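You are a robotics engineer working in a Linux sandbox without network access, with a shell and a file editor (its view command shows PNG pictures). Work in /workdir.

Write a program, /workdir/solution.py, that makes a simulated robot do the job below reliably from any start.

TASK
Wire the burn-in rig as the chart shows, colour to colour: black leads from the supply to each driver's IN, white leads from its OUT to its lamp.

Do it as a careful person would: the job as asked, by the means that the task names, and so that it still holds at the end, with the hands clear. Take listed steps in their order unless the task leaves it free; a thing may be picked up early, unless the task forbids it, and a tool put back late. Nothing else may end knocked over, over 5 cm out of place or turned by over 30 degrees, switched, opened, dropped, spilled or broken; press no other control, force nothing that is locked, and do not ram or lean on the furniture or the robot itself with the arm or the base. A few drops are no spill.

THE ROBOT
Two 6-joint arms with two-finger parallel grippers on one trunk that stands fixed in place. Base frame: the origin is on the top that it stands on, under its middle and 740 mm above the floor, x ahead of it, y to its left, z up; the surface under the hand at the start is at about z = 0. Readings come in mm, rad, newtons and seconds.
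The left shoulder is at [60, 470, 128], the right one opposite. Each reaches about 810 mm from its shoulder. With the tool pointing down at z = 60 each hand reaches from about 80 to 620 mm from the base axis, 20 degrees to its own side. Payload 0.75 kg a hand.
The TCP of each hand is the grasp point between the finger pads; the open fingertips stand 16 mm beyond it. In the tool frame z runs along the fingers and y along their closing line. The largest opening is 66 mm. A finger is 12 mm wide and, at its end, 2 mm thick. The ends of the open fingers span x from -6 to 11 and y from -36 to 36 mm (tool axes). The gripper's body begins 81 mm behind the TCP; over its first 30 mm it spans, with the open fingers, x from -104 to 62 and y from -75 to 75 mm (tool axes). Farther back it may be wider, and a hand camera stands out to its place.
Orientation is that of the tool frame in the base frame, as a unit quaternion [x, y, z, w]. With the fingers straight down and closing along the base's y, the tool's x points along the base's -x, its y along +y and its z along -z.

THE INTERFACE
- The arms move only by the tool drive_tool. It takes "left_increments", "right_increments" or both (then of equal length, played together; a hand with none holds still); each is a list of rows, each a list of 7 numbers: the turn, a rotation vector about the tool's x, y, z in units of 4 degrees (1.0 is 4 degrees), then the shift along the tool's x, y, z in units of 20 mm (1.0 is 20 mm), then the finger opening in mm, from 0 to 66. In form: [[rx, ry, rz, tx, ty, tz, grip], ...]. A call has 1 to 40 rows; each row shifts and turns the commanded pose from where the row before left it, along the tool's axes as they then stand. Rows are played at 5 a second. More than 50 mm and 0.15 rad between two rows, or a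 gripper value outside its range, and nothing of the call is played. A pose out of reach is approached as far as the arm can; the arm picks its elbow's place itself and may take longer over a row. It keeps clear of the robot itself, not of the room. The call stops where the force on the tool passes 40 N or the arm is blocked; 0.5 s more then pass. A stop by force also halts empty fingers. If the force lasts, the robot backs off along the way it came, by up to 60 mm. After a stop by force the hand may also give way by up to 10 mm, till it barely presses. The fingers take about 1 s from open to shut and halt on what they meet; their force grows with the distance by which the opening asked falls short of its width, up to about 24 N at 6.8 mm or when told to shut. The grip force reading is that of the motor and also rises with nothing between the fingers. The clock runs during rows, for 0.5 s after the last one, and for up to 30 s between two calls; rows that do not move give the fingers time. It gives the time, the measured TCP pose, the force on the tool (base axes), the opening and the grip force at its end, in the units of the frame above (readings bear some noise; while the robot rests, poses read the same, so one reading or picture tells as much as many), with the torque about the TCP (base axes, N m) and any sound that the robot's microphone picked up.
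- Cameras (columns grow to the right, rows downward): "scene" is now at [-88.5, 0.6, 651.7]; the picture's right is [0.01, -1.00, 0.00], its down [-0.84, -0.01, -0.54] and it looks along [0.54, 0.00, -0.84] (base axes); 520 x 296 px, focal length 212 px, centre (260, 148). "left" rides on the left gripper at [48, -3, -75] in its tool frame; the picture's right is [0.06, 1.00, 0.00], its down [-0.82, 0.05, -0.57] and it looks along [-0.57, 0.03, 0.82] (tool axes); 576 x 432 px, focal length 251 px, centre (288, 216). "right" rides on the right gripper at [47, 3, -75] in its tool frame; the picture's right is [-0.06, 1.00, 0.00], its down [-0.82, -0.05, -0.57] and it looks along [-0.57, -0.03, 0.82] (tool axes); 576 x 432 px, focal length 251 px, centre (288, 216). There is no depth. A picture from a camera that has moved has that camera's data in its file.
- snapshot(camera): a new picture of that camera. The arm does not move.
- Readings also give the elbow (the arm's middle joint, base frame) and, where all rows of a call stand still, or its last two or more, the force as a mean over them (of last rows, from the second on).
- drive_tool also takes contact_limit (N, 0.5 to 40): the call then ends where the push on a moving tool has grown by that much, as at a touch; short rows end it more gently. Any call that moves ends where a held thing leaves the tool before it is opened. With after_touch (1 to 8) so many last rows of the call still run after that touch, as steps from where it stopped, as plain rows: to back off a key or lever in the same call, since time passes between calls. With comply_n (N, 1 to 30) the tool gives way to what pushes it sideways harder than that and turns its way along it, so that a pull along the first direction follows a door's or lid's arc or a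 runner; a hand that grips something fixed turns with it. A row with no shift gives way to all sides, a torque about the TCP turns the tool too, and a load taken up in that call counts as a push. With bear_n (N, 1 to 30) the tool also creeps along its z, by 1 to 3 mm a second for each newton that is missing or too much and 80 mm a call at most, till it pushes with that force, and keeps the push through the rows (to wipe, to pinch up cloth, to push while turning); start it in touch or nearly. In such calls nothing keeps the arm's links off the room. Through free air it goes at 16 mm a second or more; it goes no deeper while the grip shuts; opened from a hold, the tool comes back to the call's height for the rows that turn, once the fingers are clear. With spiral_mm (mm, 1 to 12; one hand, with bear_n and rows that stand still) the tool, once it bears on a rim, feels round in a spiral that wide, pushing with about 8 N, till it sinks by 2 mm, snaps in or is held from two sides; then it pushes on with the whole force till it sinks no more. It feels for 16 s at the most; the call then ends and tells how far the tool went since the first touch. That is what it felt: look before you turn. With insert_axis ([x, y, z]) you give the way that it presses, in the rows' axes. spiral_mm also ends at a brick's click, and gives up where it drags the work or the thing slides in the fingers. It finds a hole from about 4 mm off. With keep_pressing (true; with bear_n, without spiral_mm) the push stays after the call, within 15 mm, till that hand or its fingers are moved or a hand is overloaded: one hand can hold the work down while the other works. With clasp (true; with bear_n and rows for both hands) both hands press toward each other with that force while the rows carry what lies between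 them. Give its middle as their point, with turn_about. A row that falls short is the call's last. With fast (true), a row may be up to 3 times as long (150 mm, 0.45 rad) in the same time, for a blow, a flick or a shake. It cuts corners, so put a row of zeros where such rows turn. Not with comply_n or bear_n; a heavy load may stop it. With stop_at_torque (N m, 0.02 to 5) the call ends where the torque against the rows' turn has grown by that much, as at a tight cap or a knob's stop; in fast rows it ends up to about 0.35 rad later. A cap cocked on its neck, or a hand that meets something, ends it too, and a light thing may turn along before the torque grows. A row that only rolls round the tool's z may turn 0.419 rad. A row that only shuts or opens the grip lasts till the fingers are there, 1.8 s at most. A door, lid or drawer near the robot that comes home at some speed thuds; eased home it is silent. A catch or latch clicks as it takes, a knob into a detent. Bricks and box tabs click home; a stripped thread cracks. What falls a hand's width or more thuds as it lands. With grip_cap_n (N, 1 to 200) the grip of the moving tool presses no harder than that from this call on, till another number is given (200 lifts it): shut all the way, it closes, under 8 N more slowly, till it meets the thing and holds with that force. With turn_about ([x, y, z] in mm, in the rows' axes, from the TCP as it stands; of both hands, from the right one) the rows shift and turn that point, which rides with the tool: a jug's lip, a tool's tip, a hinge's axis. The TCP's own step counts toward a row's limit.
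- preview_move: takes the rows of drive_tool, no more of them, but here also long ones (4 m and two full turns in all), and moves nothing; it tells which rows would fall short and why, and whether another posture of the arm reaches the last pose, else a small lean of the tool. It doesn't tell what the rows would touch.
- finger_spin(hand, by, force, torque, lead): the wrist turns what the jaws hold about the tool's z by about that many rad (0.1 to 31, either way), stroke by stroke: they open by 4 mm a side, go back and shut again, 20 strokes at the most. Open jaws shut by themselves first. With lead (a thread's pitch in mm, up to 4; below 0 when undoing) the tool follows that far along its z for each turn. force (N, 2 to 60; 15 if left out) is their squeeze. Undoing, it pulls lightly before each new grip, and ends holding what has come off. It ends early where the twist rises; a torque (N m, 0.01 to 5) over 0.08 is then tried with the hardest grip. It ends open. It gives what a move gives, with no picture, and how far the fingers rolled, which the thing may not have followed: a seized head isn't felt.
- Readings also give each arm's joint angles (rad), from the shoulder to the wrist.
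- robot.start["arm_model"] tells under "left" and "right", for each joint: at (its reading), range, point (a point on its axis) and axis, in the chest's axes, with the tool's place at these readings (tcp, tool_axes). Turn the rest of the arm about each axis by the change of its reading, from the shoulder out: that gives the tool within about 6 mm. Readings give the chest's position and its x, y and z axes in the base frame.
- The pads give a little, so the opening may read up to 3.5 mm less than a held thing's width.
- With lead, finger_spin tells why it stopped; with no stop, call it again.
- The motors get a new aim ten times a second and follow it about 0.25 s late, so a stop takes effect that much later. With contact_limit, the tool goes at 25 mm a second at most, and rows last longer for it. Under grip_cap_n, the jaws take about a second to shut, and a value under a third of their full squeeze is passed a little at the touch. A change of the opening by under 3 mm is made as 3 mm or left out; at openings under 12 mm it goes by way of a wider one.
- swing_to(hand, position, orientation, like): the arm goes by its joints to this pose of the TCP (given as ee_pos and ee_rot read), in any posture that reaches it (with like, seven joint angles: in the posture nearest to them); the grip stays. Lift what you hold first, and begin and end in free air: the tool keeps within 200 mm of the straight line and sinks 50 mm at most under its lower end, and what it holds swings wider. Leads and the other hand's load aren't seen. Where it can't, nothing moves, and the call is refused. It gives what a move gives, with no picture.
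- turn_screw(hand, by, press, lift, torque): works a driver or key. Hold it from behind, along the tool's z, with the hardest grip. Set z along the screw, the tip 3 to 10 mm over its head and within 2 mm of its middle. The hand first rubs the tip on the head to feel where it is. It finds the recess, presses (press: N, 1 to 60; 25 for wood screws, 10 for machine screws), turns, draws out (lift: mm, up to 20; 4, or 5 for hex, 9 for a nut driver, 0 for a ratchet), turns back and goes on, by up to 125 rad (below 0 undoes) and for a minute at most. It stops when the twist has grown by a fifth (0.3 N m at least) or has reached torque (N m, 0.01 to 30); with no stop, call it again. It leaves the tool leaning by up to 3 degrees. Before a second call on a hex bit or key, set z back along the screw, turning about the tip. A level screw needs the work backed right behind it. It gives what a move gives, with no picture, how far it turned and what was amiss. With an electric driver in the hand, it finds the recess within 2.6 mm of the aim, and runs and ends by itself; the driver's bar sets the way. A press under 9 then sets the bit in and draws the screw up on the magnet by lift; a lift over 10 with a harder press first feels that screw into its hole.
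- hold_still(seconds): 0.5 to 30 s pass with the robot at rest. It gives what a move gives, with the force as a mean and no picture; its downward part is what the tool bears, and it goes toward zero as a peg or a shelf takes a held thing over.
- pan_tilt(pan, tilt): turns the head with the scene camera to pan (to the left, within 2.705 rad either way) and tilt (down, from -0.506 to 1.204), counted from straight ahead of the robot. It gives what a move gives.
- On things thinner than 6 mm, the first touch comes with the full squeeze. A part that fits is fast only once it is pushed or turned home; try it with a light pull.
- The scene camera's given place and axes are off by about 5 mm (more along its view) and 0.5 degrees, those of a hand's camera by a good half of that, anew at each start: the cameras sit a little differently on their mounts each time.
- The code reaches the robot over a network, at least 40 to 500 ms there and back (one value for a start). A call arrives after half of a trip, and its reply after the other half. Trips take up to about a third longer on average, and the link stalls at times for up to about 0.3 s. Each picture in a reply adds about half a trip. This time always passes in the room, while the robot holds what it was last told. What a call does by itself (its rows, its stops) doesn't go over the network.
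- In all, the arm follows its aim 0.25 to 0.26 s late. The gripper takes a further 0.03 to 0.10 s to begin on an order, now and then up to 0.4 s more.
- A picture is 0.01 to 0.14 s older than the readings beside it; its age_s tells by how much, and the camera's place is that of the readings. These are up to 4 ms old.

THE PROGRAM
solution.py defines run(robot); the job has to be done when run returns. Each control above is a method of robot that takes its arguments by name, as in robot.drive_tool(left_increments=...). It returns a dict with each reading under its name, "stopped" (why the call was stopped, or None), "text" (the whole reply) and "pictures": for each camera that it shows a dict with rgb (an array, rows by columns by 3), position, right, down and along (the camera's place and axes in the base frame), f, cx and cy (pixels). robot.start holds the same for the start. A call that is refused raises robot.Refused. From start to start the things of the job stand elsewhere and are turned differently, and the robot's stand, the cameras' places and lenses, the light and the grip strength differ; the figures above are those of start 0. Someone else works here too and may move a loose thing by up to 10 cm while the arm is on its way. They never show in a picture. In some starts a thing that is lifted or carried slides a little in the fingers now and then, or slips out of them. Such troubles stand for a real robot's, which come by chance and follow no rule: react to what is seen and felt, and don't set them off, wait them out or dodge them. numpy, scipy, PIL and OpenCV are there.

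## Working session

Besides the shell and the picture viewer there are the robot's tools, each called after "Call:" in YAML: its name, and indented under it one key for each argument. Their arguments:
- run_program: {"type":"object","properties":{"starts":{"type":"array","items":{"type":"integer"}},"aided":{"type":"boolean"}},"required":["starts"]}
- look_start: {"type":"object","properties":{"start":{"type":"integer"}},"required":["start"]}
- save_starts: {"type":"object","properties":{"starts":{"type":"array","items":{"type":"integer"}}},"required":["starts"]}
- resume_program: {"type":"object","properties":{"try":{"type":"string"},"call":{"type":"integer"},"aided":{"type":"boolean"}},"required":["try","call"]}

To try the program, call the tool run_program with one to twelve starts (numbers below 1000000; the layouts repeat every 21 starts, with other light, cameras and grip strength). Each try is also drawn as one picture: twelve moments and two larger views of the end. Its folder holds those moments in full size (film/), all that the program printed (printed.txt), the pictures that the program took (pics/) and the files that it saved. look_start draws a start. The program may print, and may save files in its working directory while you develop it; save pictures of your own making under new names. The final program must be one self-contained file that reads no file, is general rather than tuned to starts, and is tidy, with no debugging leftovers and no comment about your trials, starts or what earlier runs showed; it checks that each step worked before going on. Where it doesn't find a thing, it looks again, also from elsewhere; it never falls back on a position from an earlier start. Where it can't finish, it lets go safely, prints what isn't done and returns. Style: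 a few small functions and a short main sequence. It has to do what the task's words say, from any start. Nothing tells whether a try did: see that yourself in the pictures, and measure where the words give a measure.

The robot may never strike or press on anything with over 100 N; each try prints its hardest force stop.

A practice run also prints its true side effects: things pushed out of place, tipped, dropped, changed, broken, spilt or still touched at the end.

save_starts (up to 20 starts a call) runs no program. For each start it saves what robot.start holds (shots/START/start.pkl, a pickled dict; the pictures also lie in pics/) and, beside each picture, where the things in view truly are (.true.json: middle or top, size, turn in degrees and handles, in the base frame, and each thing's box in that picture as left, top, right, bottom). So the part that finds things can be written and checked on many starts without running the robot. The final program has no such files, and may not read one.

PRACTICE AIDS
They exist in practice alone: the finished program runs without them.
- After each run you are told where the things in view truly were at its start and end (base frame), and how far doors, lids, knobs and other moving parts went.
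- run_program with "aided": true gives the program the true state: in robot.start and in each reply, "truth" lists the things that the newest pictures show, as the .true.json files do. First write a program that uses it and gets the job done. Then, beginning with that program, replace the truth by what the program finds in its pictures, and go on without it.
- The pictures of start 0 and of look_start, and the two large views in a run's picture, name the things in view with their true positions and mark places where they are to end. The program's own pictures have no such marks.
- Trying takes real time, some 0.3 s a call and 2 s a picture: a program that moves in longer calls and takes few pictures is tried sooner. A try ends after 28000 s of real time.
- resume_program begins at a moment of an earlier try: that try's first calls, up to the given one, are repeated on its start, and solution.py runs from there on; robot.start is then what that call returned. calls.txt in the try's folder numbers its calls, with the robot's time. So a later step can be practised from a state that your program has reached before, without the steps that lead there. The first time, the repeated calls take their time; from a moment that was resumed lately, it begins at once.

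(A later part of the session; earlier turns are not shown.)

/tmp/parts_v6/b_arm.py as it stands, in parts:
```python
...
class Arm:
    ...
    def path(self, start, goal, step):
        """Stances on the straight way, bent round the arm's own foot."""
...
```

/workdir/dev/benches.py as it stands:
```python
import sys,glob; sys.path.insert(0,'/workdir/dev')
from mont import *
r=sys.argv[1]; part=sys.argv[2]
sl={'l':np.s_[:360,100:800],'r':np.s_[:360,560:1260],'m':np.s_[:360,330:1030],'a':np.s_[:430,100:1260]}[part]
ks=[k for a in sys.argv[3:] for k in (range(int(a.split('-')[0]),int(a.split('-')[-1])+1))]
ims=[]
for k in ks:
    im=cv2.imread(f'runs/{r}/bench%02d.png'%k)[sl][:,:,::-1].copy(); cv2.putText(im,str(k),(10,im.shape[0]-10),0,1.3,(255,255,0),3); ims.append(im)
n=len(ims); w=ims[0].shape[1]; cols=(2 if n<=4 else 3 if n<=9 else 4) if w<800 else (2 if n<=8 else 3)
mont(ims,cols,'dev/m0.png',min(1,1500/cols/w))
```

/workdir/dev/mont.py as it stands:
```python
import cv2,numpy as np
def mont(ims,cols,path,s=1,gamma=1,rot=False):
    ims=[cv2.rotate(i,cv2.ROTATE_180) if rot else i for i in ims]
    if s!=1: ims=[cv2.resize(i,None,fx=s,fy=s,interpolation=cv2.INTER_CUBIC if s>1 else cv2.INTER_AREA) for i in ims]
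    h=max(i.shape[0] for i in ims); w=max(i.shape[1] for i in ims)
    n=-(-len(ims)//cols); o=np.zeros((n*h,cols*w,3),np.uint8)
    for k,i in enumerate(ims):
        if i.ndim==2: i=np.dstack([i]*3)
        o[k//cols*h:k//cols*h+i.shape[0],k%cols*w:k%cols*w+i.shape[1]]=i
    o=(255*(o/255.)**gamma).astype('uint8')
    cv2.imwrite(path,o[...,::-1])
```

View /workdir/dev/m0.png

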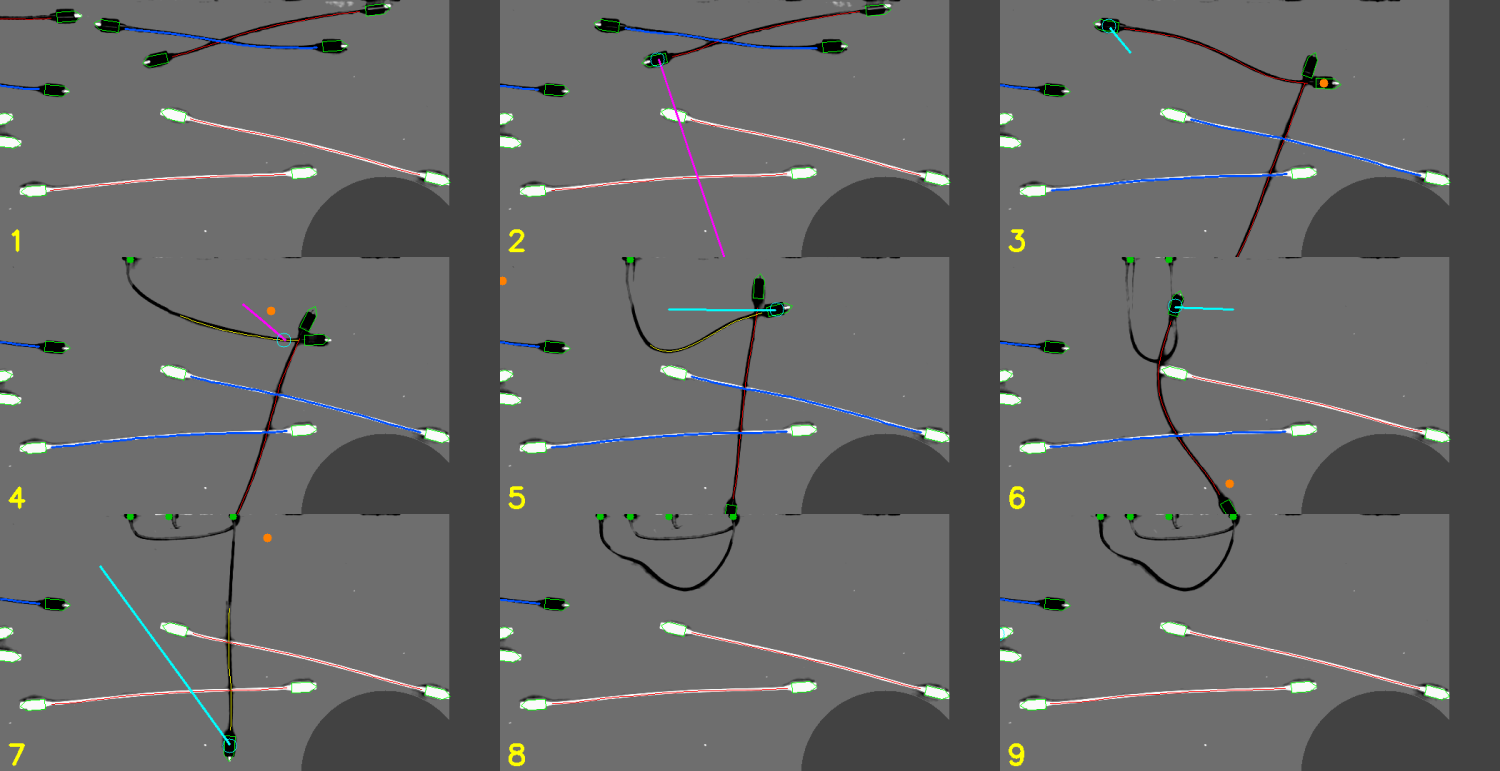

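```bash
cd /workdir && cat dev/mk.py dev/res.py dev/offline.py dev/abs.py dev/s.py; ls dev; python3 dev/s.py 033; python3 dev/s.py 029; ls runs | wc -l; df -h /workdir | tail -1
```

```text
import sys; sys.path.insert(0,'/workdir/dev')
import build
src=build.source()+''.join(open(f).read() for f in sys.argv[1:]); compile(src,'s','exec')
open('/workdir/solution.py','w').write("import sys; sys.path.insert(0,'/workdir/dev')\nimport wrap\nSRC=%r\nrun=wrap.make(SRC)\n"%src)
print(src.count('\n'),'lines')
"""Writes a dev solution.py that goes on from a logged cycle: res.py RUN CYCLE [max cycles]"""
import sys,re,subprocess
r,n=sys.argv[1],int(sys.argv[2]); most=int(sys.argv[3]) if len(sys.argv)>3 else 99
open('/tmp/x_res.py','w').write(f'''
def run(robot):
    import pickle
    L=pickle.load(open('/workdir/runs/{r}/log.pkl','rb'))
    now=robot.start; robot.start=dict(L['start']); robot.start.update({{k:v for k,v in now.items() if k.startswith(('left_','right_')) }})
    keep=dict(L['start']); arms=[]
    for side in('left','right'):
        cur=robot.start; robot.start=keep; A=Arm.anchor; Arm.anchor=lambda s:None; a=Arm(robot,side); Arm.anchor=A; robot.start=cur; a.take(now); a.anchor(); arms.append(a)
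    rig=Rig.__new__(Rig); rig.arms=arms; rig.filled=set(L['cycles'][{n-1}]['filled']); rig.left_at={{}}; rig.colours=L['colours']; rig.set_place(L['place'])
    for a,p in zip(arms,L['par']): a.offsets,a.mount_error=p; a.take(now); a.anchor()
    adv=advance; count=[0]
    def limited(*a):
        count[0]+=1
        if count[0]>{most}: sweep(rig); raise KeyboardInterrupt
        adv(*a)
    globals()['advance']=limited
    try: wire(rig)
    except KeyboardInterrupt: pass
    print('filled',len(rig.filled))
''')
subprocess.run(['python3','dev/mk.py','/tmp/x_res.py'])
print([l for l in open(f'runs/{r}/detail.txt') if l.startswith(f'== cycle {n} ')])
import sys,pickle,time,types; sys.path.insert(0,'/workdir/dev')
import build,core
from mont import *
exec(build.source())
np.set_printoptions(precision=1,suppress=True,linewidth=200)
def draw(b,ends=(),job=None):
    im=np.dstack([110+140*b.shows[WHITE]-110*b.shows[BLACK]]*3)*(0.6+0.4*b.seen[...,None]); im=im.astype('uint8').copy()
    P=[[-13,-7],[13,-7],[22,0],[13,7],[-13,7]]
    for e in ends:
        cv2.polylines(im,[b.pixels(e.course).astype('int32')],False,(255,0,0) if e.socket is None else (255,255,0))
        cv2.polylines(im,[b.pixels(lay(e.plug,P)).astype('int32')],True,(0,255,0))
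    if job: cv2.polylines(im,[b.pixels(np.array(job.route)[:,:2]).astype('int32')],False,(0,255,255) if job.socket is not None else (255,0,255),2); cv2.circle(im,b.pixels(job.spot).astype(int).tolist(),10,(0,255,255),1)
    return im[::-1,::-1]
def fake(start,place,colours):
    R=types.SimpleNamespace(start=start,swing_to=lambda **k:start,Refused=KeyError)
    rig=Rig.__new__(Rig); rig.arms=[Arm(R,s) for s in('left','right')]; rig.filled=set(); rig.left_at={}; rig.colours=colours; rig.set_place(place); return rig
def conv(L,tag):
    W=np.linalg.inv(L['rig'].pose); out=[]
    for v in L['views']:
        if v.tag.startswith(tag):
            n=View.__new__(View); n.__dict__.update(v.__dict__); n.pose=W@v.pose; n.tool=W@v.tool; out.append(n)
    return out,W
def js(j): return (j.arm.side[0],j.end.kind.name,'plug' if j.grip is BY_PLUG else 'cable',j.spot,'lean',j.route[0][5],'->',SOCKET_Y[j.socket] if j.socket is not None else 'shift',j.route[-1])
if __name__=='__main__':
  ims=[]
  for r in sys.argv[1:]:
    L=pickle.load(open(f'runs/{r}/log.pkl','rb')); V,W=conv(L,'sweep'); p=L['rig'].place
    rig=fake(L['start'],[p[0],p[1],np.degrees(p[2])],L['rig'].colours); b=Bench(V,rig.robot_parts); print(r)
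    t=time.time()
    for k,j in enumerate(jobs(rig,b,0)):
        print('  ',*js(j),'%.1f'%(time.time()-t))
        if k==0: ims.append(draw(b,(),j))
        if k==4: break
  mont(ims,2,'dev/m0.png',0.6)
"""The planner on an abstract model of the bench, from real first sweeps or random layouts."""
from sets import *
import glob,time
Arm.gets_through=lambda *a:True
def ab_piles(rig,b,ends):
    rank=lambda e:next(i for i,l in enumerate(b.L) if any(p is e.plug for p in l['p']))
    for a,c in combinations([e for e in ends if e.socket is None],2):
        if not same_lead(a,c) and norm(line_of(a)[:,None]-line_of(c)).min()<6: yield (a,c) if rank(a)>rank(c) else (c,a)
jobs.__globals__['find_piles']=ab_piles
def straight(a,b,n):
    u=unit(b-a); return np.column_stack([np.linspace(a+u*22,b-u*22,n),[bearing(u)]*n])
class AB(Bench):
    def __init__(s,leads,rig):
        s.L=leads; s.rig=rig; s.seen=np.ones(s.SIZE[::-1],np.float32); s.seen[:,abs(np.arange(s.SIZE[0])-s.pixels(rig.mast)[0])>560]=0
        for p,r in rig.robot_parts: cv2.circle(s.seen,s.pixels(p).astype(int).tolist(),r+14,0,-1)
        s.shows={k:np.zeros_like(s.seen) for k in(BLACK,WHITE)}
        for l in leads:
            im=s.shows[l['kind']]
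            if len(l['in'])==2:
                y=sorted(SOCKET_Y[k] for k in l['in']); r=(y[1]-y[0])/2; d=35+l['kind'].cable/2-1.6*r
                P=np.vstack([[0,y[1]],[-d,sum(y)/2]+r*towards(np.arange(90,271,10)),[0,y[0]]]); cv2.polylines(im,[np.int32(s.pixels(P))],False,1,4); continue
            cv2.polylines(im,[np.int32(s.pixels(np.array([l['p'][0][:2],l['p'][1][:2]])))],False,1,4)
            for p in l['p'][:2-len(l['in'])]: cv2.fillPoly(im,[np.int32(s.pixels(lay(p,[[-13,-7],[13,-7],[22,0],[13,7],[-13,7]])))],1)
        s.taken=np.maximum(*s.shows.values())
    def leads(s,kind,begun):
        out=[]
        for l in s.L:
            if l['kind'] is kind and len(l['in'])<2:
                a,b=l['p']; n=kind.cable//10+1
                if l['in']: out.append(End(kind,a,straight(a[:2],b[:2],n)[:-10],b[:2],l['in'][0]))
                else: out+=[End(kind,a,straight(a[:2],b[:2],n),b[:2],None),End(kind,b,straight(b[:2],a[:2],n),a[:2],None)]
        return out
def play(leads,rig,name):
    rig.filled=set(); tried=[]; log=''; ims=[]
    for n in range(45):
        b=AB(leads,rig); j=next(jobs(rig,b,tried[:]),None)
        if j is None: log+=' NONE'; break
        tried.append(j); l=next(l for l in leads if len(l['in'])<2 and any(p is j.end.plug for p in l['p']))
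        if l['p'][0] is not j.end.plug: l['p'].reverse()
        bur=any(same_lead(j.end,lo) for _,lo in ab_piles(rig,b,b.leads(BLACK,{})+b.leads(WHITE,{}))); log+='!'*bur; leads[:]=[o for o in leads if o is not l]+[l]
        cov=j.socket is not None and not l['in'] and max([intrusion(rig,np.linspace(o['p'][0][:2],o['p'][1][:2],12),[j.socket]).max() for o in leads if o is not l and not o['in']],default=0)==1
        if not l['in'] or j.socket is None:
            im=draw(b,[j.end],j)[:440,100:-100].copy(); cv2.putText(im,str(n+1),(10,430),0,1.3,(255,255,0),3); ims.append(im)
        if j.socket is None:
            log+=(' ' if not l['in'] else '')+('p' if j.grip is BY_PLUG else 's')+('' if j.end.kind is rig.due else "'")
            far=l['p'][1]; ch=j.leaves-far[:2]; L=l['kind'].cable+44
            l['p'][0]=np.r_[j.leaves,wrap(j.end.plug[2]+j.route[-1][3]-j.route[0][3])]
            leads.remove(l) if 0 else 0
            if 0: log=log[:-1]+'f' if log[-1]=='p' else log[:-2]+"f'"; l['p'][1]=np.r_[lay(l['p'][0],[[-.98*L,0]])[0],l['p'][0][2]+180]
            elif not l['in']: l['p'][1]=np.r_[far[:2]+ch*excess(1-.98*L/norm(ch)),bearing(-ch)]
        else:
            log+=(' ' if not l['in'] else '')+j.end.kind.name[0].upper()+'#'*int(cov); rig.filled.add(j.socket); l['in'].append(j.socket); tried=[]
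            l['p']=[np.r_[j.leaves,wrap(180+1.3*wrap(bearing(j.leaves-BACKS[j.socket])-180))],np.r_[BACKS[j.socket],0]]
        if len(rig.filled)==16: break
    print(name,n+1,log,'cpu %d'%time.process_time(),flush=True); return ims
def random_leads(rng,rig):
    out=[]
    for kind,xs in((BLACK,(-150,-15)),(WHITE,(-330,-50))):
        for side in(1,1,-1,-1):
            while 1:
                c=np.array([rng.uniform(*xs),side*rng.uniform(110,330)]); h=90+rng.uniform(-18,18); L=kind.cable+44
                p=[np.r_[c+towards(h)*L/2,h],np.r_[c-towards(h)*L/2,h-180]]; line=np.linspace(p[0][:2],p[1][:2],30)
                if line[:,0].max()<-15 and abs(line[:,1]-rig.mast[1]).max()<530 and all(norm(line-q).min()>r+35 for q,r in rig.robot_parts) and all(norm(np.linspace(o['p'][0][:2],o['p'][1][:2],30)[:,None]-line[[0,-1]]).min()>22 and norm(line[:,None]-np.array(o['p'])[:,:2]).min()>22 for o in out): break
            out.append(dict(kind=kind,p=p,**{'in':[]}))
    return out
for a in sys.argv[1:]:
    d,b,rig=next(benches(([f[5:] for f in sorted(glob.glob('runs/02[356]_start%s'%a)+glob.glob('runs/019_start%s'%a)) if os.path.exists(f+'/log.pkl')] or ['019_start%d'%(int(a)%6)])[-1])); leads=[]
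    if int(a)<20 and a!='18':
        for kind in(BLACK,WHITE):
            for e in b.leads(kind,{})[:8]:
                if all(norm(e.plug[:2]-l['p'][1][:2])>5 for l in leads): leads.append(dict(kind=kind,p=[e.plug,np.r_[e.far,e.course[-1,2]]],**{'in':[]}))
    else: leads=random_leads(np.random.default_rng(int(a)),rig)
    np.random.default_rng(int(a)).shuffle(leads)
    mont(play(leads,rig,a)[:18],3,f'/tmp/abs{a}.png',0.43)
"""One line per run: the course of the cycles, and whatever was amiss."""
import sys,re,glob
for pat in sys.argv[1:]:
  for f in sorted(glob.glob(f'/workdir/runs/{pat}*/detail.txt'),key=lambda f:int(re.search(r'start(\d+)',f).group(1))):
    line='';notes=[];n=0;filled=0;pend=False
    for l in open(f):
        w=l.split()
        if pend and (l.startswith('==') or l.startswith('  job') or 'in advance' in l): line+='?'; pend=False
        if 'TROUBLE' in l: pend=False
        if l.startswith('=='): n=w[2]; filled=w[4]; line+=' '
        elif l.startswith('  job'): line+=('s' if w[3]=='cable' else 'p') if 'shift' in l else w[2][0].upper()
        elif 'close None' in l: line+='?'
        elif 'crowding' in l: pend=True
        elif l.startswith('   held'): pend=False
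        elif 'TROUBLE' in l: line+='!'; notes.append(f"{n}:"+l.split(' : ',1)[1].strip()[:75])
        elif 'press False' in l: line+='x'
        elif 'heard' in l: notes.append(f"{n}:"+l.strip()[:40])
        elif 'inspected' in l: notes.append(f"{n}:"+l.strip())
        elif 'in hand' in l:
            p=int(re.search(r'pitch (-?\d+)',l).group(1))
            if abs(p)>4: line+=f'({p})'
        elif l.startswith('end'): notes.append(l.strip())
    print(f.split('/')[-2],f'c{n} f{filled}',line,'\n     ','; '.join(notes))
__pycache__
a.png
abs.py
b.png
ba0.py
ba1.pkl
ba1.py
benches.py
build.py
close.py
core.py
cyc.py
d.sh
ed.py
exp.py
firsts.py
h.py
inh.py
kin.py
lg.py
m0.png
m1.png
m2.png
m3.png
m4.png
mk.py
mont.py
obs0.pkl
offline.py
rect.py
reg.py
res.py
s.py
sets.py
show.sh
stats.py
t.py
t10.py
t11.py
t2.py
t20.py
t21.py
t3.py
t4.py
t5.py
t6.py
t7.py
t8.py
t9.py
two.sh
up.py
wrap.py
x_fly.py
x_map.py
x_roll.py
x_rows.py
x_short.py
033_start18 c25 f15  p p B B B B p p B B B B W W p W s W W s p W p W W 
      25:inspected 16; end real 1697 cpu 187
033_start21 c11 f5  p p p B B p B B p B  
      end real 833 cpu 101
033_start22 c25 f15  p p p p s B B B p B B B p p p B B W W W W W W W W 
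      25:inspected 16; end real 1603 cpu 199
033_start23 c24 f15  p p B s B B B p p B B B B W W W W W W p Wx(9) s s Wx 
      24:inspected 16; end real 1767 cpu 186
033_start26 c39 f15  p p p B B B B B B B B W W W W W W p W ! ! ! ! ! ! ! ! ! ! ! ! ! ! ! ! ! ! ! ! 
      20:no lead can be taken hold of; 21:no lead can be taken hold of; 22:no lead can be taken hold of; 23:no lead can be taken hold of; 24:no lead can be taken hold of; 25:no lead can be taken hold of; 26:no lead can be taken hold of; 27:no lead can be taken hold of; 28:no lead can be taken hold of; 28:inspected 15; 29:no lead can be taken hold of; 30:no lead can be taken hold of; 31:no lead can be taken hold of; 32:no lead can be taken hold of; 33:no lead can be taken hold of; 34:no lead can be taken hold of; 35:no lead can be taken hold of; 36:no lead can be taken hold of; 37:no lead can be taken hold of; 38:no lead can be taken hold of; 39:no lead can be taken hold of; end real 1767 cpu 194
033_start29 c20 f15  p B B B B p p B B B B W W W W W s W W W 
      20:inspected 16; end real 1369 cpu 161
033_start32 c28 f15  p p p p s B B B B p p s B B p B B W W W W p W W p W s W 
      28:inspected 16; end real 1895 cpu 210
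033_start35 c28 f15  p p p p p s B B B B p p p B B B B W Wxx! W W Wx W W p W s W 
      19:the plug does not go into the red lamp's socket for the white lead; 28:inspected 16; end real 1940 cpu 234
033_start37 c31 f15  p p B B p B B p p p p p B B p p p p p B p B W W W W W W p W W 
      31:inspected 16; end real 2026 cpu 245
033_start40 c48 f15  p p p p p B B p B B p p p p p p p p p p p p p s B B B B W W W W W! W! W! W! p W! W! W! W! p W! W W W s W 
      19:inspected 4; 33:a flat plug lay on its side; 34:a flat plug lay on its side; 35:a flat plug lay on its side; 36:a flat plug lay on its side; 38:a flat plug lay on its side; 39:a flat plug lay on its side; 40:a flat plug lay on its side; 41:a flat plug lay on its side; 41:inspected 12; 43:a flat plug lay on its side; 48:inspected 16; end real 2948 cpu 314
029_start9 c25 f15  p B B p B B p p p B B p p B B W W W W p W W p W W 
      25:inspected 16; end real 1402 cpu 155
029_start11 c39 f15  p p p B B B B p s! p p s! s! s! s! s! s! s! s! s! s! s B B p p B B W W W W p W W p W s W 
      9:the right hand holds 0.0 mm and not 4; 12:the right hand holds 0.0 mm and not 4; 13:the right hand holds 0.0 mm and not 4; 14:the right hand holds 0.0 mm and not 4; 15:the right hand holds 0.0 mm and not 4; 16:the right hand holds 0.0 mm and not 4; 16:inspected 4; 17:the right hand holds 0.0 mm and not 4; 18:the right hand holds 0.0 mm and not 4; 19:the right hand holds 0.0 mm and not 4; 20:the right hand holds 0.0 mm and not 4; 21:the right hand holds 0.0 mm and not 4; 39:inspected 16; end real 1731 cpu 213
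029_start12 c26 f15  p p B B B B p p s B B B B W W p W p W p W s W W s W 
      26:inspected 16; end real 1479 cpu 150
029_start13 c27 f15  p B B B B p p p p B B p B B W W p W W p W W W! W! p W W 
      23:the right arm did not get there: it fell short; 24:the right arm did not get there: it fell short; 27:inspected 16; end real 1428 cpu 164
029_start14 c23 f15  p p p p B B B B p s B B B B W s W W W W W W W 
      23:inspected 16; end real 1465 cpu 153
029_start15 c22 f15  p B B B B p p B B B B W W W W W s W p W p W 
      22:inspected 16; end real 1241 cpu 142
029_start16 c48 f12  p p p B B B(19) B p p p p B B p p p p p B p B W W W! p! p W W W! p! W! p p p! p! W! p! W! W! p! W! W! W! p! W! p! W! W! 
      24:a flat plug lay on its side; 25:a flat plug lay on its side; 29:a flat plug lay on its side; 30:a flat plug lay on its side; 31:a flat plug lay on its side; 34:a flat plug lay on its side; 35:a flat plug lay on its side; 36:a flat plug lay on its side; 37:a flat plug lay on its side; 37:inspected 12; 38:a flat plug lay on its side; 39:a flat plug lay on its side; 40:a flat plug lay on its side; 41:a flat plug lay on its side; 42:a flat plug lay on its side; 43:a flat plug lay on its side; 44:a flat plug lay on its side; 45:a flat plug lay on its side; 46:a flat plug lay on its side; 47:a flat plug lay on its side; 48:a flat plug lay on its side; end real 2166 cpu 236
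029_start17 c24 f15  p p p p s B B p B B B B p B B W W Wx W W W p W W 
      24:inspected 16; end real 1266 cpu 154
101
/dev/vda        252G   21G   61G  26% /
```

```bash
cd /workdir && cat dev/x_fly.py; ls -la dev/x_*.py; ls -dlt runs/* | awk '{print $8,$9}' | tr '\n' ' '
```

```text
_move = Arm.move
COUNT = [0]
def filmed(self, *goals, **k):
    if len(goals) < 7:
        return _move(self, *goals, **k)
    COUNT[0] += 1
    for n, goal in enumerate(goals):
        _move(self, goal, **k)
        cv2.imwrite(f"fly{COUNT[0]}_{n}.png", self.robot.snapshot(camera="scene")["pictures"]["scene"]["rgb"][:, :, ::-1])
_jobs = jobs
def jobs(rig, bench, tried):
    return (job for job in _jobs(rig, bench, tried) if len(job.route) > 4 and all(norm([job.end.plug[:2], job.end.far] - old.leaves).min() > 30 for old in tried))

def wire(rig):
    tried = []
    for n in range(7):
        with suppress(Trouble):
            advance(rig, tried)
        stand_clear(rig.arms)
    list(zip(range(1), jobs(rig, sweep(rig), [])))
    Rig.name = lambda *a: ""
-rw-r--r-- 1 agent agent  767 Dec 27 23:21 dev/x_fly.py
-rw-r--r-- 1 agent agent 1657 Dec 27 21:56 dev/x_map.py
-rw-r--r-- 1 agent agent 2774 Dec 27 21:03 dev/x_roll.py
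-rw-r--r-- 1 agent agent  535 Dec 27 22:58 dev/x_rows.py
-rw-r--r-- 1 agent agent  416 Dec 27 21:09 dev/x_short.py
02:54 runs/034_start44 02:53 runs/034_start43 02:14 runs/033_start40 01:58 runs/033_start37 01:56 runs/033_start35 01:56 runs/033_start32 01:54 runs/033_start23 01:54 runs/033_start26 01:52 runs/033_start18 01:51 runs/033_start22 01:47 runs/033_start29 01:37 runs/033_start21 01:22 runs/032_start16 01:10 runs/031_start16 00:58 runs/030_start16 00:15 runs/029_start16 00:08 runs/029_start11 00:03 runs/029_start12 00:03 runs/029_start14 00:02 runs/029_start13 00:02 runs/029_start9 23:59 runs/029_start17 23:59 runs/029_start15 23:27 runs/028_start14 23:27 runs/028_start16 23:13 runs/027_start14 23:12 runs/027_start16 23:01 runs/026_start12 23:01 runs/026_start9 23:01 runs/026_start17 23:01 runs/026_start1 23:01 runs/026_start10 23:01 runs/026_start15 23:01 runs/026_start14 23:01 runs/026_start11 23:01 runs/026_start19 23:01 runs/026_start3 23:01 runs/026_start16 23:01 runs/026_start13 22:38 runs/025_start16 22:36 runs/025_start19 22:33 runs/025_start8 22:33 runs/025_start3 22:32 runs/025_start4 22:32 runs/025_start6 22:31 runs/025_start7 22:28 runs/025_start10 22:00 runs/024_start4 21:41 runs/023_start3 21:36 runs/023_start5 21:34 runs/023_start4 21:34 runs/023_start2 21:33 runs/023_start1 21:32 runs/023_start10 21:10 runs/022_start3 21:07 runs/021_start5 21:04 runs/021_start3 21:02 runs/020_start5 21:01 runs/020_start3 20:41 runs/019_start5 20:37 runs/019_start3 20:37 runs/019_start0 20:32 runs/019_start1 20:29 runs/019_start2 20:26 runs/019_start4 19:44 runs/018_start12 19:38 runs/018_start3 19:36 runs/018_start0 19:21 runs/017_start3 19:07 runs/016_start0 18:39 runs/015_start4 18:39 runs/015_start16 18:39 runs/015_start12 18:39 runs/015_start3 18:39 runs/015_start9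 18:36 runs/014_start0 18:34 runs/013_start9 18:34 runs/013_start2 18:34 runs/013_start12 18:34 runs/013_start16 18:34 runs/013_start3 18:34 runs/013_start0 18:34 runs/013_start18 18:34 runs/013_start6 18:34 runs/013_start4 18:34 runs/013_start8 18:20 runs/012_start3 18:20 runs/012_start1 18:18 runs/011_start0 18:13 runs/010_start0 18:01 runs/009_start0 17:55 runs/008_start0 17:52 runs/007_start0 17:49 runs/006_start0 17:49 runs/006_start3 17:45 runs/005_start0 17:45 runs/005_start1 17:45 runs/005_start2 17:42 runs/004_start0 17:41 runs/003_start0 17:38 runs/002_start1 
```

```bash
cd /workdir && for r in 028_start14 028_start16; do grep -v "leads\|height\|pile" runs/$r/detail.txt | cut -c1-150; ls runs/$r | grep fly | tr '\n' ' '; done; python3 - <<'E'
import sys,glob; sys.path.insert(0,'dev')
from mont import *
fs=sorted(glob.glob('runs/028_start14/fly[12]_*.png'))
mont([cv2.imread(f)[:,:,::-1] for f in fs][:18],3,'dev/m1.png',1,0.8)
E
python3 dev/benches.py 028_start14 a 1-8
```

```text
== cycle 1 filled 0 t 46.1 call 46 real 31
  job l black plug [-31.   44.2 -84. ] lean 22.0 -> shift [-209.7    2.  -100.     0. ]
   close [-1.2  1.1 -5.2] crowding 0.00
   held 14.6 off [ 1.   1.5  1.8 -0.2 -0.4  0.2]
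== cycle 2 filled 0 t 176.3 call 94 real 73
  job r black plug [ -92.9 -403.7   77.9] lean 0.0 -> shift [-150. -482.   90.    0.]
   close [-1.6  0.5 -3.8] crowding 0.00
   held 12.9 off [ 0.9 -1.7 -1.5 -0.2 -0.2 -0.3]
== cycle 3 filled 0 t 199.8 call 142 real 113
  job l black plug [-137.6  409.3  -73. ] lean 0.0 -> shift [-135.3  208.    80.     0. ]
   close [ 1.  -0.6 -0.8] crowding 0.00
   held 12.9 off [-1.9  0.4 -0.  -0.  -0.1 -0.1]
== cycle 4 filled 0 t 357.6 call 190 real 152
  job r white plug [-250.5 -284.4   70.8] lean 0.0 -> shift [-179.  -451.7  120.     0. ]
   close [ 0.4 -0.8  0. ] crowding 0.00
   held 12.9 off [ 1.2  0.7 -0.1  0.1  0.5 -0.2]
== cycle 5 filled 0 t 381.1 call 238 real 194
  job r black plug [ -51.7 -327.1   85.1] lean 0.0 -> shift [-361.7 -119.   -30.     0. ]
   close [-1.9  0.8 -3. ] crowding 0.00
   held 12.9 off [ 0.5 -0.5 -1.  -0.1  0.2  0.2]
== cycle 6 filled 0 t 472.1 call 287 real 233
  job r white plug [-185.  -261.5   70. ] lean 0.0 -> shift [-406.7 -119.   -30.     0. ]
   close [-0.7 -0.2  0. ] crowding 0.15
   held 12.9 off [ 0.1 -0.1 -0.3  0.1  0.1 -0.1]
  heard thud, thud do
== cycle 7 filled 0 t 561.4 call 356 real 286
  job r black plug [-90.8 -88.9 114.1] lean 0.0 -> shift [-211.3  -88.5  -50.     0. ]
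   close [-2.1  2.  -6. ] crowding 0.24
   held 10.9 off [ 1.1  1.   0.4  0.1  0.4 -0.5]
== cycle 8 filled 0 t 659.1 call 403 real 332
end real 354 cpu 51
== cycle 1 filled 0 t 41.4 call 46 real 29
  job r black plug [-32.5  26.   80. ] lean -22.0 -> shift [-210.   88.   90.    0.]
   close [-1.3 -0.7  4.5] crowding 0.00
   held 14.8 off [ 0.7 -0.4  1.1  0.1 -0.2 -0.4]
== cycle 2 filled 0 t 97.8 call 94 real 68
  job l black plug [-136.3  394.6  -78. ] lean 0.0 -> shift [-119.7  452.  -100.     0. ]
   close [ 1.1 -2.1 -0.8] crowding 0.00
   held 12.8 off [-0.2  1.   0.3  0.3  0.  -0.3]
== cycle 3 filled 0 t 255.2 call 147 real 107
  job r black plug [-53.7 -90.3  72. ] lean 0.0 -> shift [-285.   88.   90.    0.]
   close [-1.6 -0.4  4.5] crowding 0.00
   held 12.8 off [-1.  -0.3  0.7  0.1 -0.1  0. ]
== cycle 4 filled 0 t 276.7 call 195 real 146
  job l black plug [-51.9 369.5 -79.6] lean 0.0 -> shift [-210.7  268.1   70.     0. ]
   close [-1.2 -0.4  4.5] crowding 0.00
   held 13.0 off [ 1.2 -0.6 -0.7 -0.4  0.   0.4]
== cycle 5 filled 0 t 428.7 call 243 real 184
  job r white plug [ -31.2 -153.6   76.3] lean -22.0 -> shift [-373.3 -211.   150.     0. ]
   close [-1.8  0.1  3. ] crowding 0.03
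   held 14.8 off [ 0.3  0.4  1.2  0.2 -0.1 -0.3]
== cycle 6 filled 0 t 450.4 call 298 real 226
  no way r [-201.  -350.8   18.3   77.8    0.    12. ] [-137.1  -19.9  411.4   77.8   29.    -8.4]
  job r white plug [-203.8 -348.2 -102.2] lean -12.0 -> shift [-105.7 -448.1  -70.     0. ]
   close [-0.2 -0.9  0. ] crowding 0.00
   held 12.8 off [-0.1  1.7  0.8  0.2 -0.2  0.4]
  heard thud, thud do
== cycle 7 filled 0 t 541.5 call 359 real 271
  job r white plug [-143.   -16.5   11.1] lean 0.0 -> shift [-148.7 -451.5  130.     0. ]
   close [ 0.8 -2.7 -6. ] crowding 0.00
   held 16.7 off [-1.4 -1.2  0.4 -0.   0.  -0.1]
  TROUBLE in check_hold : the right hand holds 16.7 mm and not 14
== cycle 8 filled 0 t 632.3 call 411 real 304
end real 328 cpu 52Traceback (most recent call last):
  File "<stdin>", line 4, in <module>
  File "/workdir/dev/mont.py", line 5, in mont
    h=max(i.shape[0] for i in ims); w=max(i.shape[1] for i in ims)
ValueError: max() iterable argument is empty
```

View /workdir/dev/m0.png

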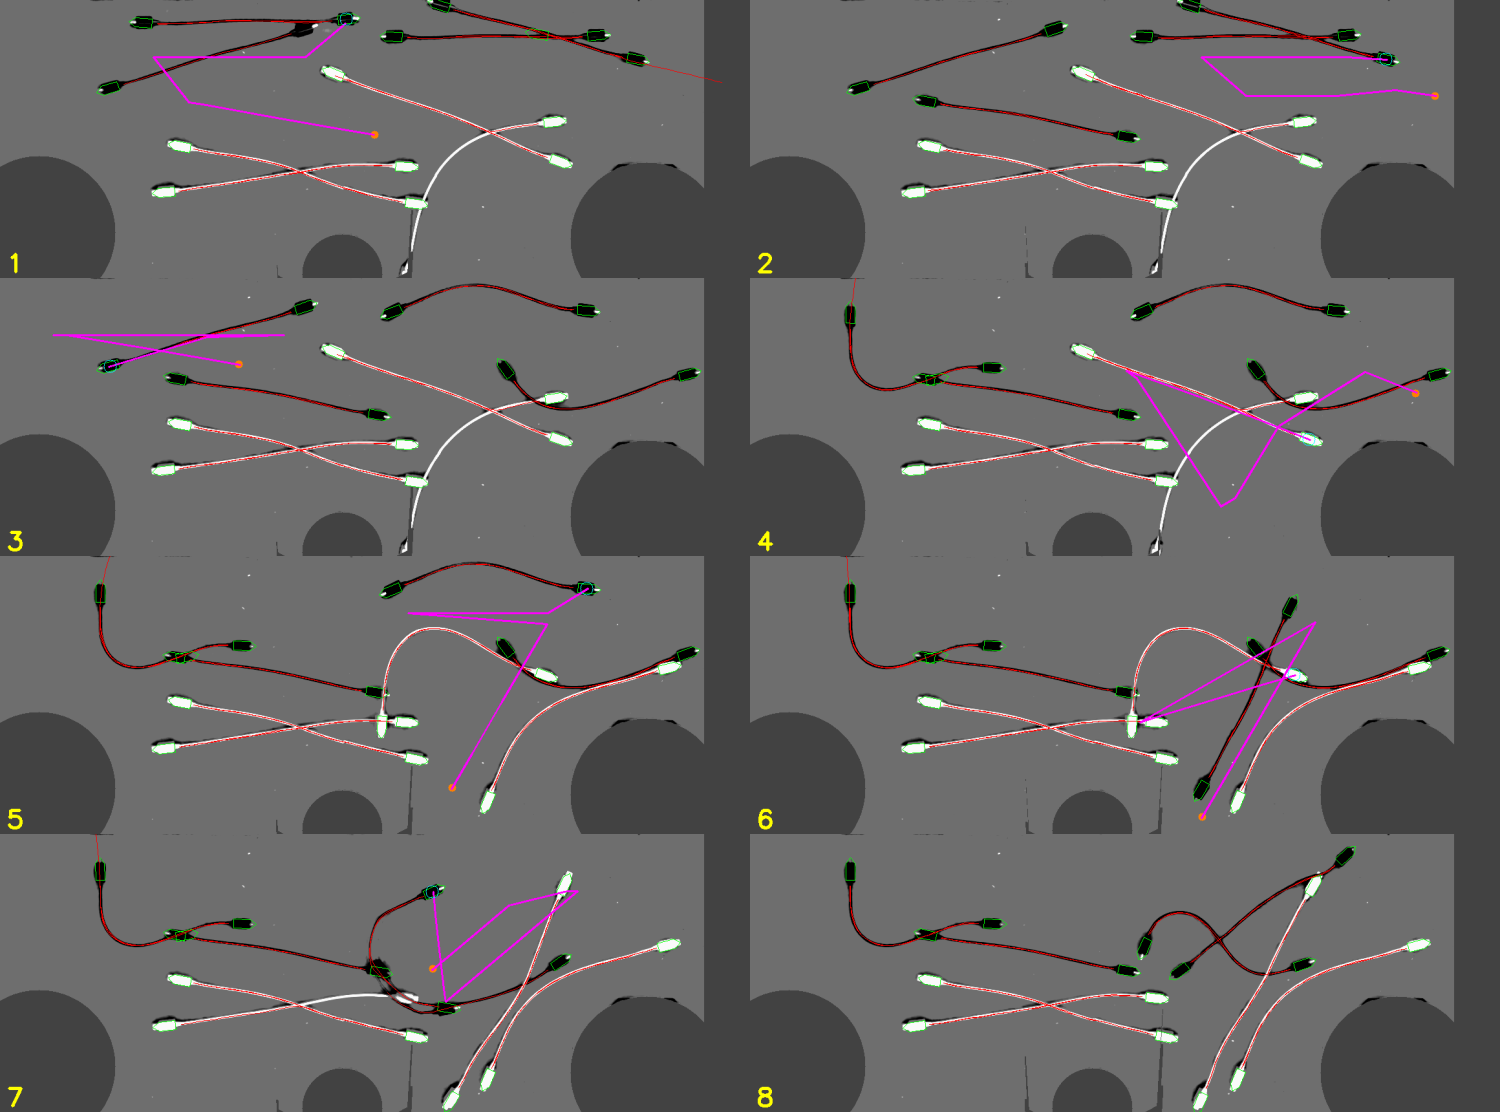

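```bash
cd /workdir && ls runs/027_start14 | grep fly | tr '\n' ' '; python3 - <<'E'
import sys,glob; sys.path.insert(0,'dev')
from mont import *
fs=sorted(glob.glob('runs/027_start14/fly[12]_*.png'))
print(fs)
mont([cv2.imread(f)[:,:,::-1] for f in fs][:18],3,'dev/m1.png',1,0.8)
E
```

```text
fly1_0.png fly1_1.png fly1_2.png fly1_3.png fly1_4.png fly1_5.png fly1_6.png fly1_7.png fly1_8.png fly2_0.png fly2_1.png fly2_2.png fly2_3.png fly2_4.png fly2_5.png fly2_6.png fly2_7.png fly2_8.png fly3_0.png fly3_1.png fly3_2.png fly3_3.png fly3_4.png fly3_5.png fly3_6.png fly3_7.png fly3_8.png fly4_0.png fly4_1.png fly4_2.png fly4_3.png fly4_4.png fly4_5.png fly4_6.png fly4_7.png fly4_8.png fly5_0.png fly5_1.png fly5_2.png fly5_3.png fly5_4.png fly5_5.png fly5_6.png fly5_7.png fly5_8.png fly6_0.png fly6_1.png fly6_2.png fly6_3.png fly6_4.png fly6_5.png fly6_6.png fly6_7.png fly6_8.png ['runs/027_start14/fly1_0.png', 'runs/027_start14/fly1_1.png', 'runs/027_start14/fly1_2.png', 'runs/027_start14/fly1_3.png', 'runs/027_start14/fly1_4.png', 'runs/027_start14/fly1_5.png', 'runs/027_start14/fly1_6.png', 'runs/027_start14/fly1_7.png', 'runs/027_start14/fly1_8.png', 'runs/027_start14/fly2_0.png', 'runs/027_start14/fly2_1.png', 'runs/027_start14/fly2_2.png', 'runs/027_start14/fly2_3.png', 'runs/027_start14/fly2_4.png', 'runs/027_start14/fly2_5.png', 'runs/027_start14/fly2_6.png', 'runs/027_start14/fly2_7.png', 'runs/027_start14/fly2_8.png']
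```

```bash
cd /workdir && python3 dev/benches.py 033_start40 r 1-4 30-45; cp dev/m0.png dev/m1.png; python3 dev/benches.py 033_start37 a 1-18; grep -v "leads\|height\|pile" runs/033_start40/detail.txt | sed -n '/cycle 29 /,/cycle 46 /p' | cut -c1-140; grep -h "TROUBLE in check_hold" runs/0[23]*/detail.txt | sort | uniq -c
```

```text
== cycle 29 filled 8 t 3489.0 call 1836 real 1900
  job r white plug [ -79.5 -220.2   78.6] lean -6.0 -> -159 [ -75 -159    0    0]
   close [-1.7 -0.1  2.2] crowding 0.00
   held 12.9 off [ 1.  -0.7 -0.8 -0.1 -0.3 -0.2]
   in hand [-2.5  0.  10.4] -> [-2.2 -0.6  9.2] pitch -1 gap 12.9 hole [ 0.  -0.  -0.3]
   felt 1.8
   press True 9.0 [-7.1, -7.3, -6.4]
== cycle 30 filled 9 t 3561.1 call 1916 real 1971
  job r white plug [-140.8 -469.4  -93.3] lean 0.0 -> -403 [ -75 -403    0    0]
   close [-1.2 -0.4 -0.8] crowding 0.00
   held 12.9 off [-0.8  1.1 -0.9 -0.3 -0.2 -0.3]
   in hand [-3.  0. 10.] -> [-1.1 -0.6  8.2] pitch 1 gap 12.9 hole [0.  0.2 0.2]
   felt 1.7
   press True 8.3 [1.1, 0.9, 0.8]
== cycle 31 filled 10 t 3713.3 call 1996 real 2040
  job r white plug [-171.  -486.4  -80.5] lean 0.0 -> -319 [ -75 -319    0    0]
   close [-0.6 -0.2  0. ] crowding 0.00
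   held 12.9 off [-0.   1.   0.2  0.1  0.3  0.5]
   in hand [-2.9 -0.  11.2] -> [-1.7 -0.6  9.7] pitch 1 gap 12.9 hole [ 0.   0.1 -0.3]
   felt 3.4
   press True 9.6 [3.5, 1.4, 0.0]
== cycle 32 filled 11 t 3862.4 call 2067 real 2101
  job r white plug [-238.1  -87.1   87.4] lean 0.0 -> -249 [ -75 -249    0    0]
   close [ 0.4 -0.   0. ] crowding 0.00
   held 12.9 off [ 0.1 -0.7  0.4  0.2 -0.  -0.2]
   in hand [-2.7  0.  11.4] -> [-2.4 -0.4  9.6] pitch -2 gap 12.9 hole [0. 0. 0.]
   felt 2.2
   press True 8.7 [-1.4, -0.3, -1.5]
== cycle 33 filled 12 t 3999.5 call 2143 real 2162
  job l white plug [-299.  153.  -78.] lean 0.0 -> 159 [-75 159   0   0]
   close [ 3.3 -0.2  3.8] crowding 0.00
   held 10.9 off [-1.2  0.8  0.7 -0.1  0.1 -0.5]
   rolled None [-323.9  149.9  104.7  -74.4   -0.4   49.3] 23.8
  TROUBLE in do : a flat plug lay on its side
== cycle 34 filled 12 t 4176.3 call 2199 real 2198
  job l white plug [-298.5  148.8  -80. ] lean 0.0 -> 159 [-75 159   0   0]
   close [2.3 1.9 2.2] crowding 0.00
   held 10.9 off [ 1.  -0.8 -0.3  0.3  0.5 -0.1]
   rolled None [-273.2  159.   105.   -77.2   -0.2  -49. ] 23.8
  TROUBLE in do : a flat plug lay on its side
== cycle 35 filled 12 t 4279.6 call 2254 real 2235
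  job l white plug [-118.4  449.1   37. ] lean 0.0 -> 319 [-75 319   0   0]
   close [0.4 1.8 0. ] crowding 0.00
   held 10.9 off [ 1.3 -0.4  1.  -0.   0.5 -0.1]
   rolled None [-137.   471.3  105.4   37.4    0.8  -49.2] 23.8
  TROUBLE in do : a flat plug lay on its side
== cycle 36 filled 12 t 4379.9 call 2309 real 2271
  job l white plug [-115.8  450.    38. ] lean 0.0 -> 319 [-75 319   0   0]
   close [-1.   0.8 -1.5] crowding 0.00
   held 10.9 off [ 0.6 -1.   0.9  0.1  0.3 -0.1]
   rolled None [-106.9  429.7  105.5   35.6    0.4   50.6] 23.8
  TROUBLE in do : a flat plug lay on its side
== cycle 37 filled 12 t 4483.7 call 2366 real 2308
  job l white plug [-301.5  148.2  -88. ] lean 0.0 -> shift [-400.9  190.2 -107.3    0. ]
   close [2.7 0.8 3.8] crowding 0.00
   held 10.9 off [ 0.4 -1.5  0.  -0.1  0.2  0.1]
== cycle 38 filled 12 t 4590.2 call 2423 real 2353
  job l white plug [-134.6  434.2   37.2] lean 0.0 -> 319 [-75 319   0   0]
   close [-1.1  0.5  0.8] crowding 0.00
   held 10.9 off [ 0.4  0.8  0.9 -0.   0.2 -0.2]
   rolled None [-124.9  414.1  105.5   37.3    0.2   49.5] 24.1
  TROUBLE in do : a flat plug lay on its side
== cycle 39 filled 12 t 4691.1 call 2479 real 2398
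  job l white plug [-410.2  185.  -116. ] lean 0.0 -> 159 [-75 159   0   0]
   close [6.1 2.2 9.8] crowding 0.00
   held 10.9 off [ 0.5 -0.7  0.9  0.3  0.1  0.2]
   rolled None [-381.1  183.5  104.6 -105.9   -0.3  -49.3] 23.8
  TROUBLE in do : a flat plug lay on its side
== cycle 40 filled 12 t 4797.2 call 2535 real 2446
  job l white plug [-134.9  434.3   38. ] lean 0.0 -> 319 [-75 319   0   0]
   close [-1.1  0.2 -3. ] crowding 0.00
   held 10.9 off [ 0.5  1.2  0.7 -0.1  0.2 -0.3]
   rolled None [-154.9  454.6  105.8   35.8    0.5  -49.3] 23.8
  TROUBLE in do : a flat plug lay on its side
== cycle 41 filled 12 t 4898.1 call 2590 real 2492
  job l white plug [-414.5  187.8 -126. ] lean 0.0 -> 159 [-75 159   0   0]
   close [5.2 0.1 6. ] crowding 0.00
   held 10.9 off [-0.6  0.5  0.4  0.   0.2 -0.2]
   rolled None [-433.7  203.8  105.1 -119.9    0.3   49. ] 23.8
  TROUBLE in do : a flat plug lay on its side
   inspected 12
== cycle 42 filled 12 t 5023.0 call 2671 real 2563
  job l white plug [-275.5   75.   -89. ] lean 0.0 -> shift [-215.5  -83.   -89.9    0. ]
   close [1.2 0.5 0.8] crowding 0.00
   held 12.9 off [-1.1  1.1 -0.2  0.2  0.2 -0.4]
== cycle 43 filled 12 t 5152.0 call 2726 real 2610
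  job l white plug [-148.   404.8   70. ] lean 0.0 -> 319 [-75 319   0   0]
   close [-1.2  0.1  1.5] crowding 0.00
   held 10.9 off [-0.4  0.   0.2 -0.1  0.1 -0.6]
   rolled None [-130.9  393.   102.8   71.    -0.1   50. ] 23.8
  TROUBLE in do : a flat plug lay on its side
== cycle 44 filled 12 t 5253.4 call 2781 real 2649
  job l white plug [-136.7  400.2   68.6] lean 0.0 -> 319 [-75 319   0   0]
   close [-0.7 -0.5  1.5] crowding 0.00
   held 12.9 off [ 1.2 -0.3  0.6 -0.3  0.2 -0.6]
   in hand [-1.8  0.  11.6] -> [-2.9 -0.6 11.3] pitch -0 gap 12.9 hole [0.  0.2 0.5]
   felt 1.5
   press True 9.6 [0.7, -1.3, -0.5]
== cycle 45 filled 13 t 5396.2 call 2856 real 2711
  job l white plug [-362.8  201.6 -153.3] lean 0.0 -> 159 [-75 159   0   0]
   close [2.9 0.3 0. ] crowding 0.00
   held 12.9 off [ 0.1 -1.6  0.9 -0.1  0.3  0.2]
   in hand [-1.3 -0.  11.9] -> [-2.2 -0.7 12.8] pitch 2 gap 12.9 hole [ 0.  -0.1  0.2]
   felt 3.1
   press True 9.2 [1.3, -0.6, 1.4]
== cycle 46 filled 14 t 5519.8 call 2920 real 2762
      8   TROUBLE in check_hold : the left hand holds 0.0 mm and not 14
      1   TROUBLE in check_hold : the left hand holds 14.4 mm and not 14
      1   TROUBLE in check_hold : the left hand holds 16.0 mm and not 14
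      6   TROUBLE in check_hold : the right hand holds 0.0 mm and not 14
     11   TROUBLE in check_hold : the right hand holds 0.0 mm and not 4
      1   TROUBLE in check_hold : the right hand holds 15.1 mm and not 14
      1   TROUBLE in check_hold : the right hand holds 16.0 mm and not 14
      2   TROUBLE in check_hold : the right hand holds 16.4 mm and not 14
      1   TROUBLE in check_hold : the right hand holds 16.7 mm and not 14
      4   TROUBLE in check_hold : the right hand holds 16.9 mm and not 14
```

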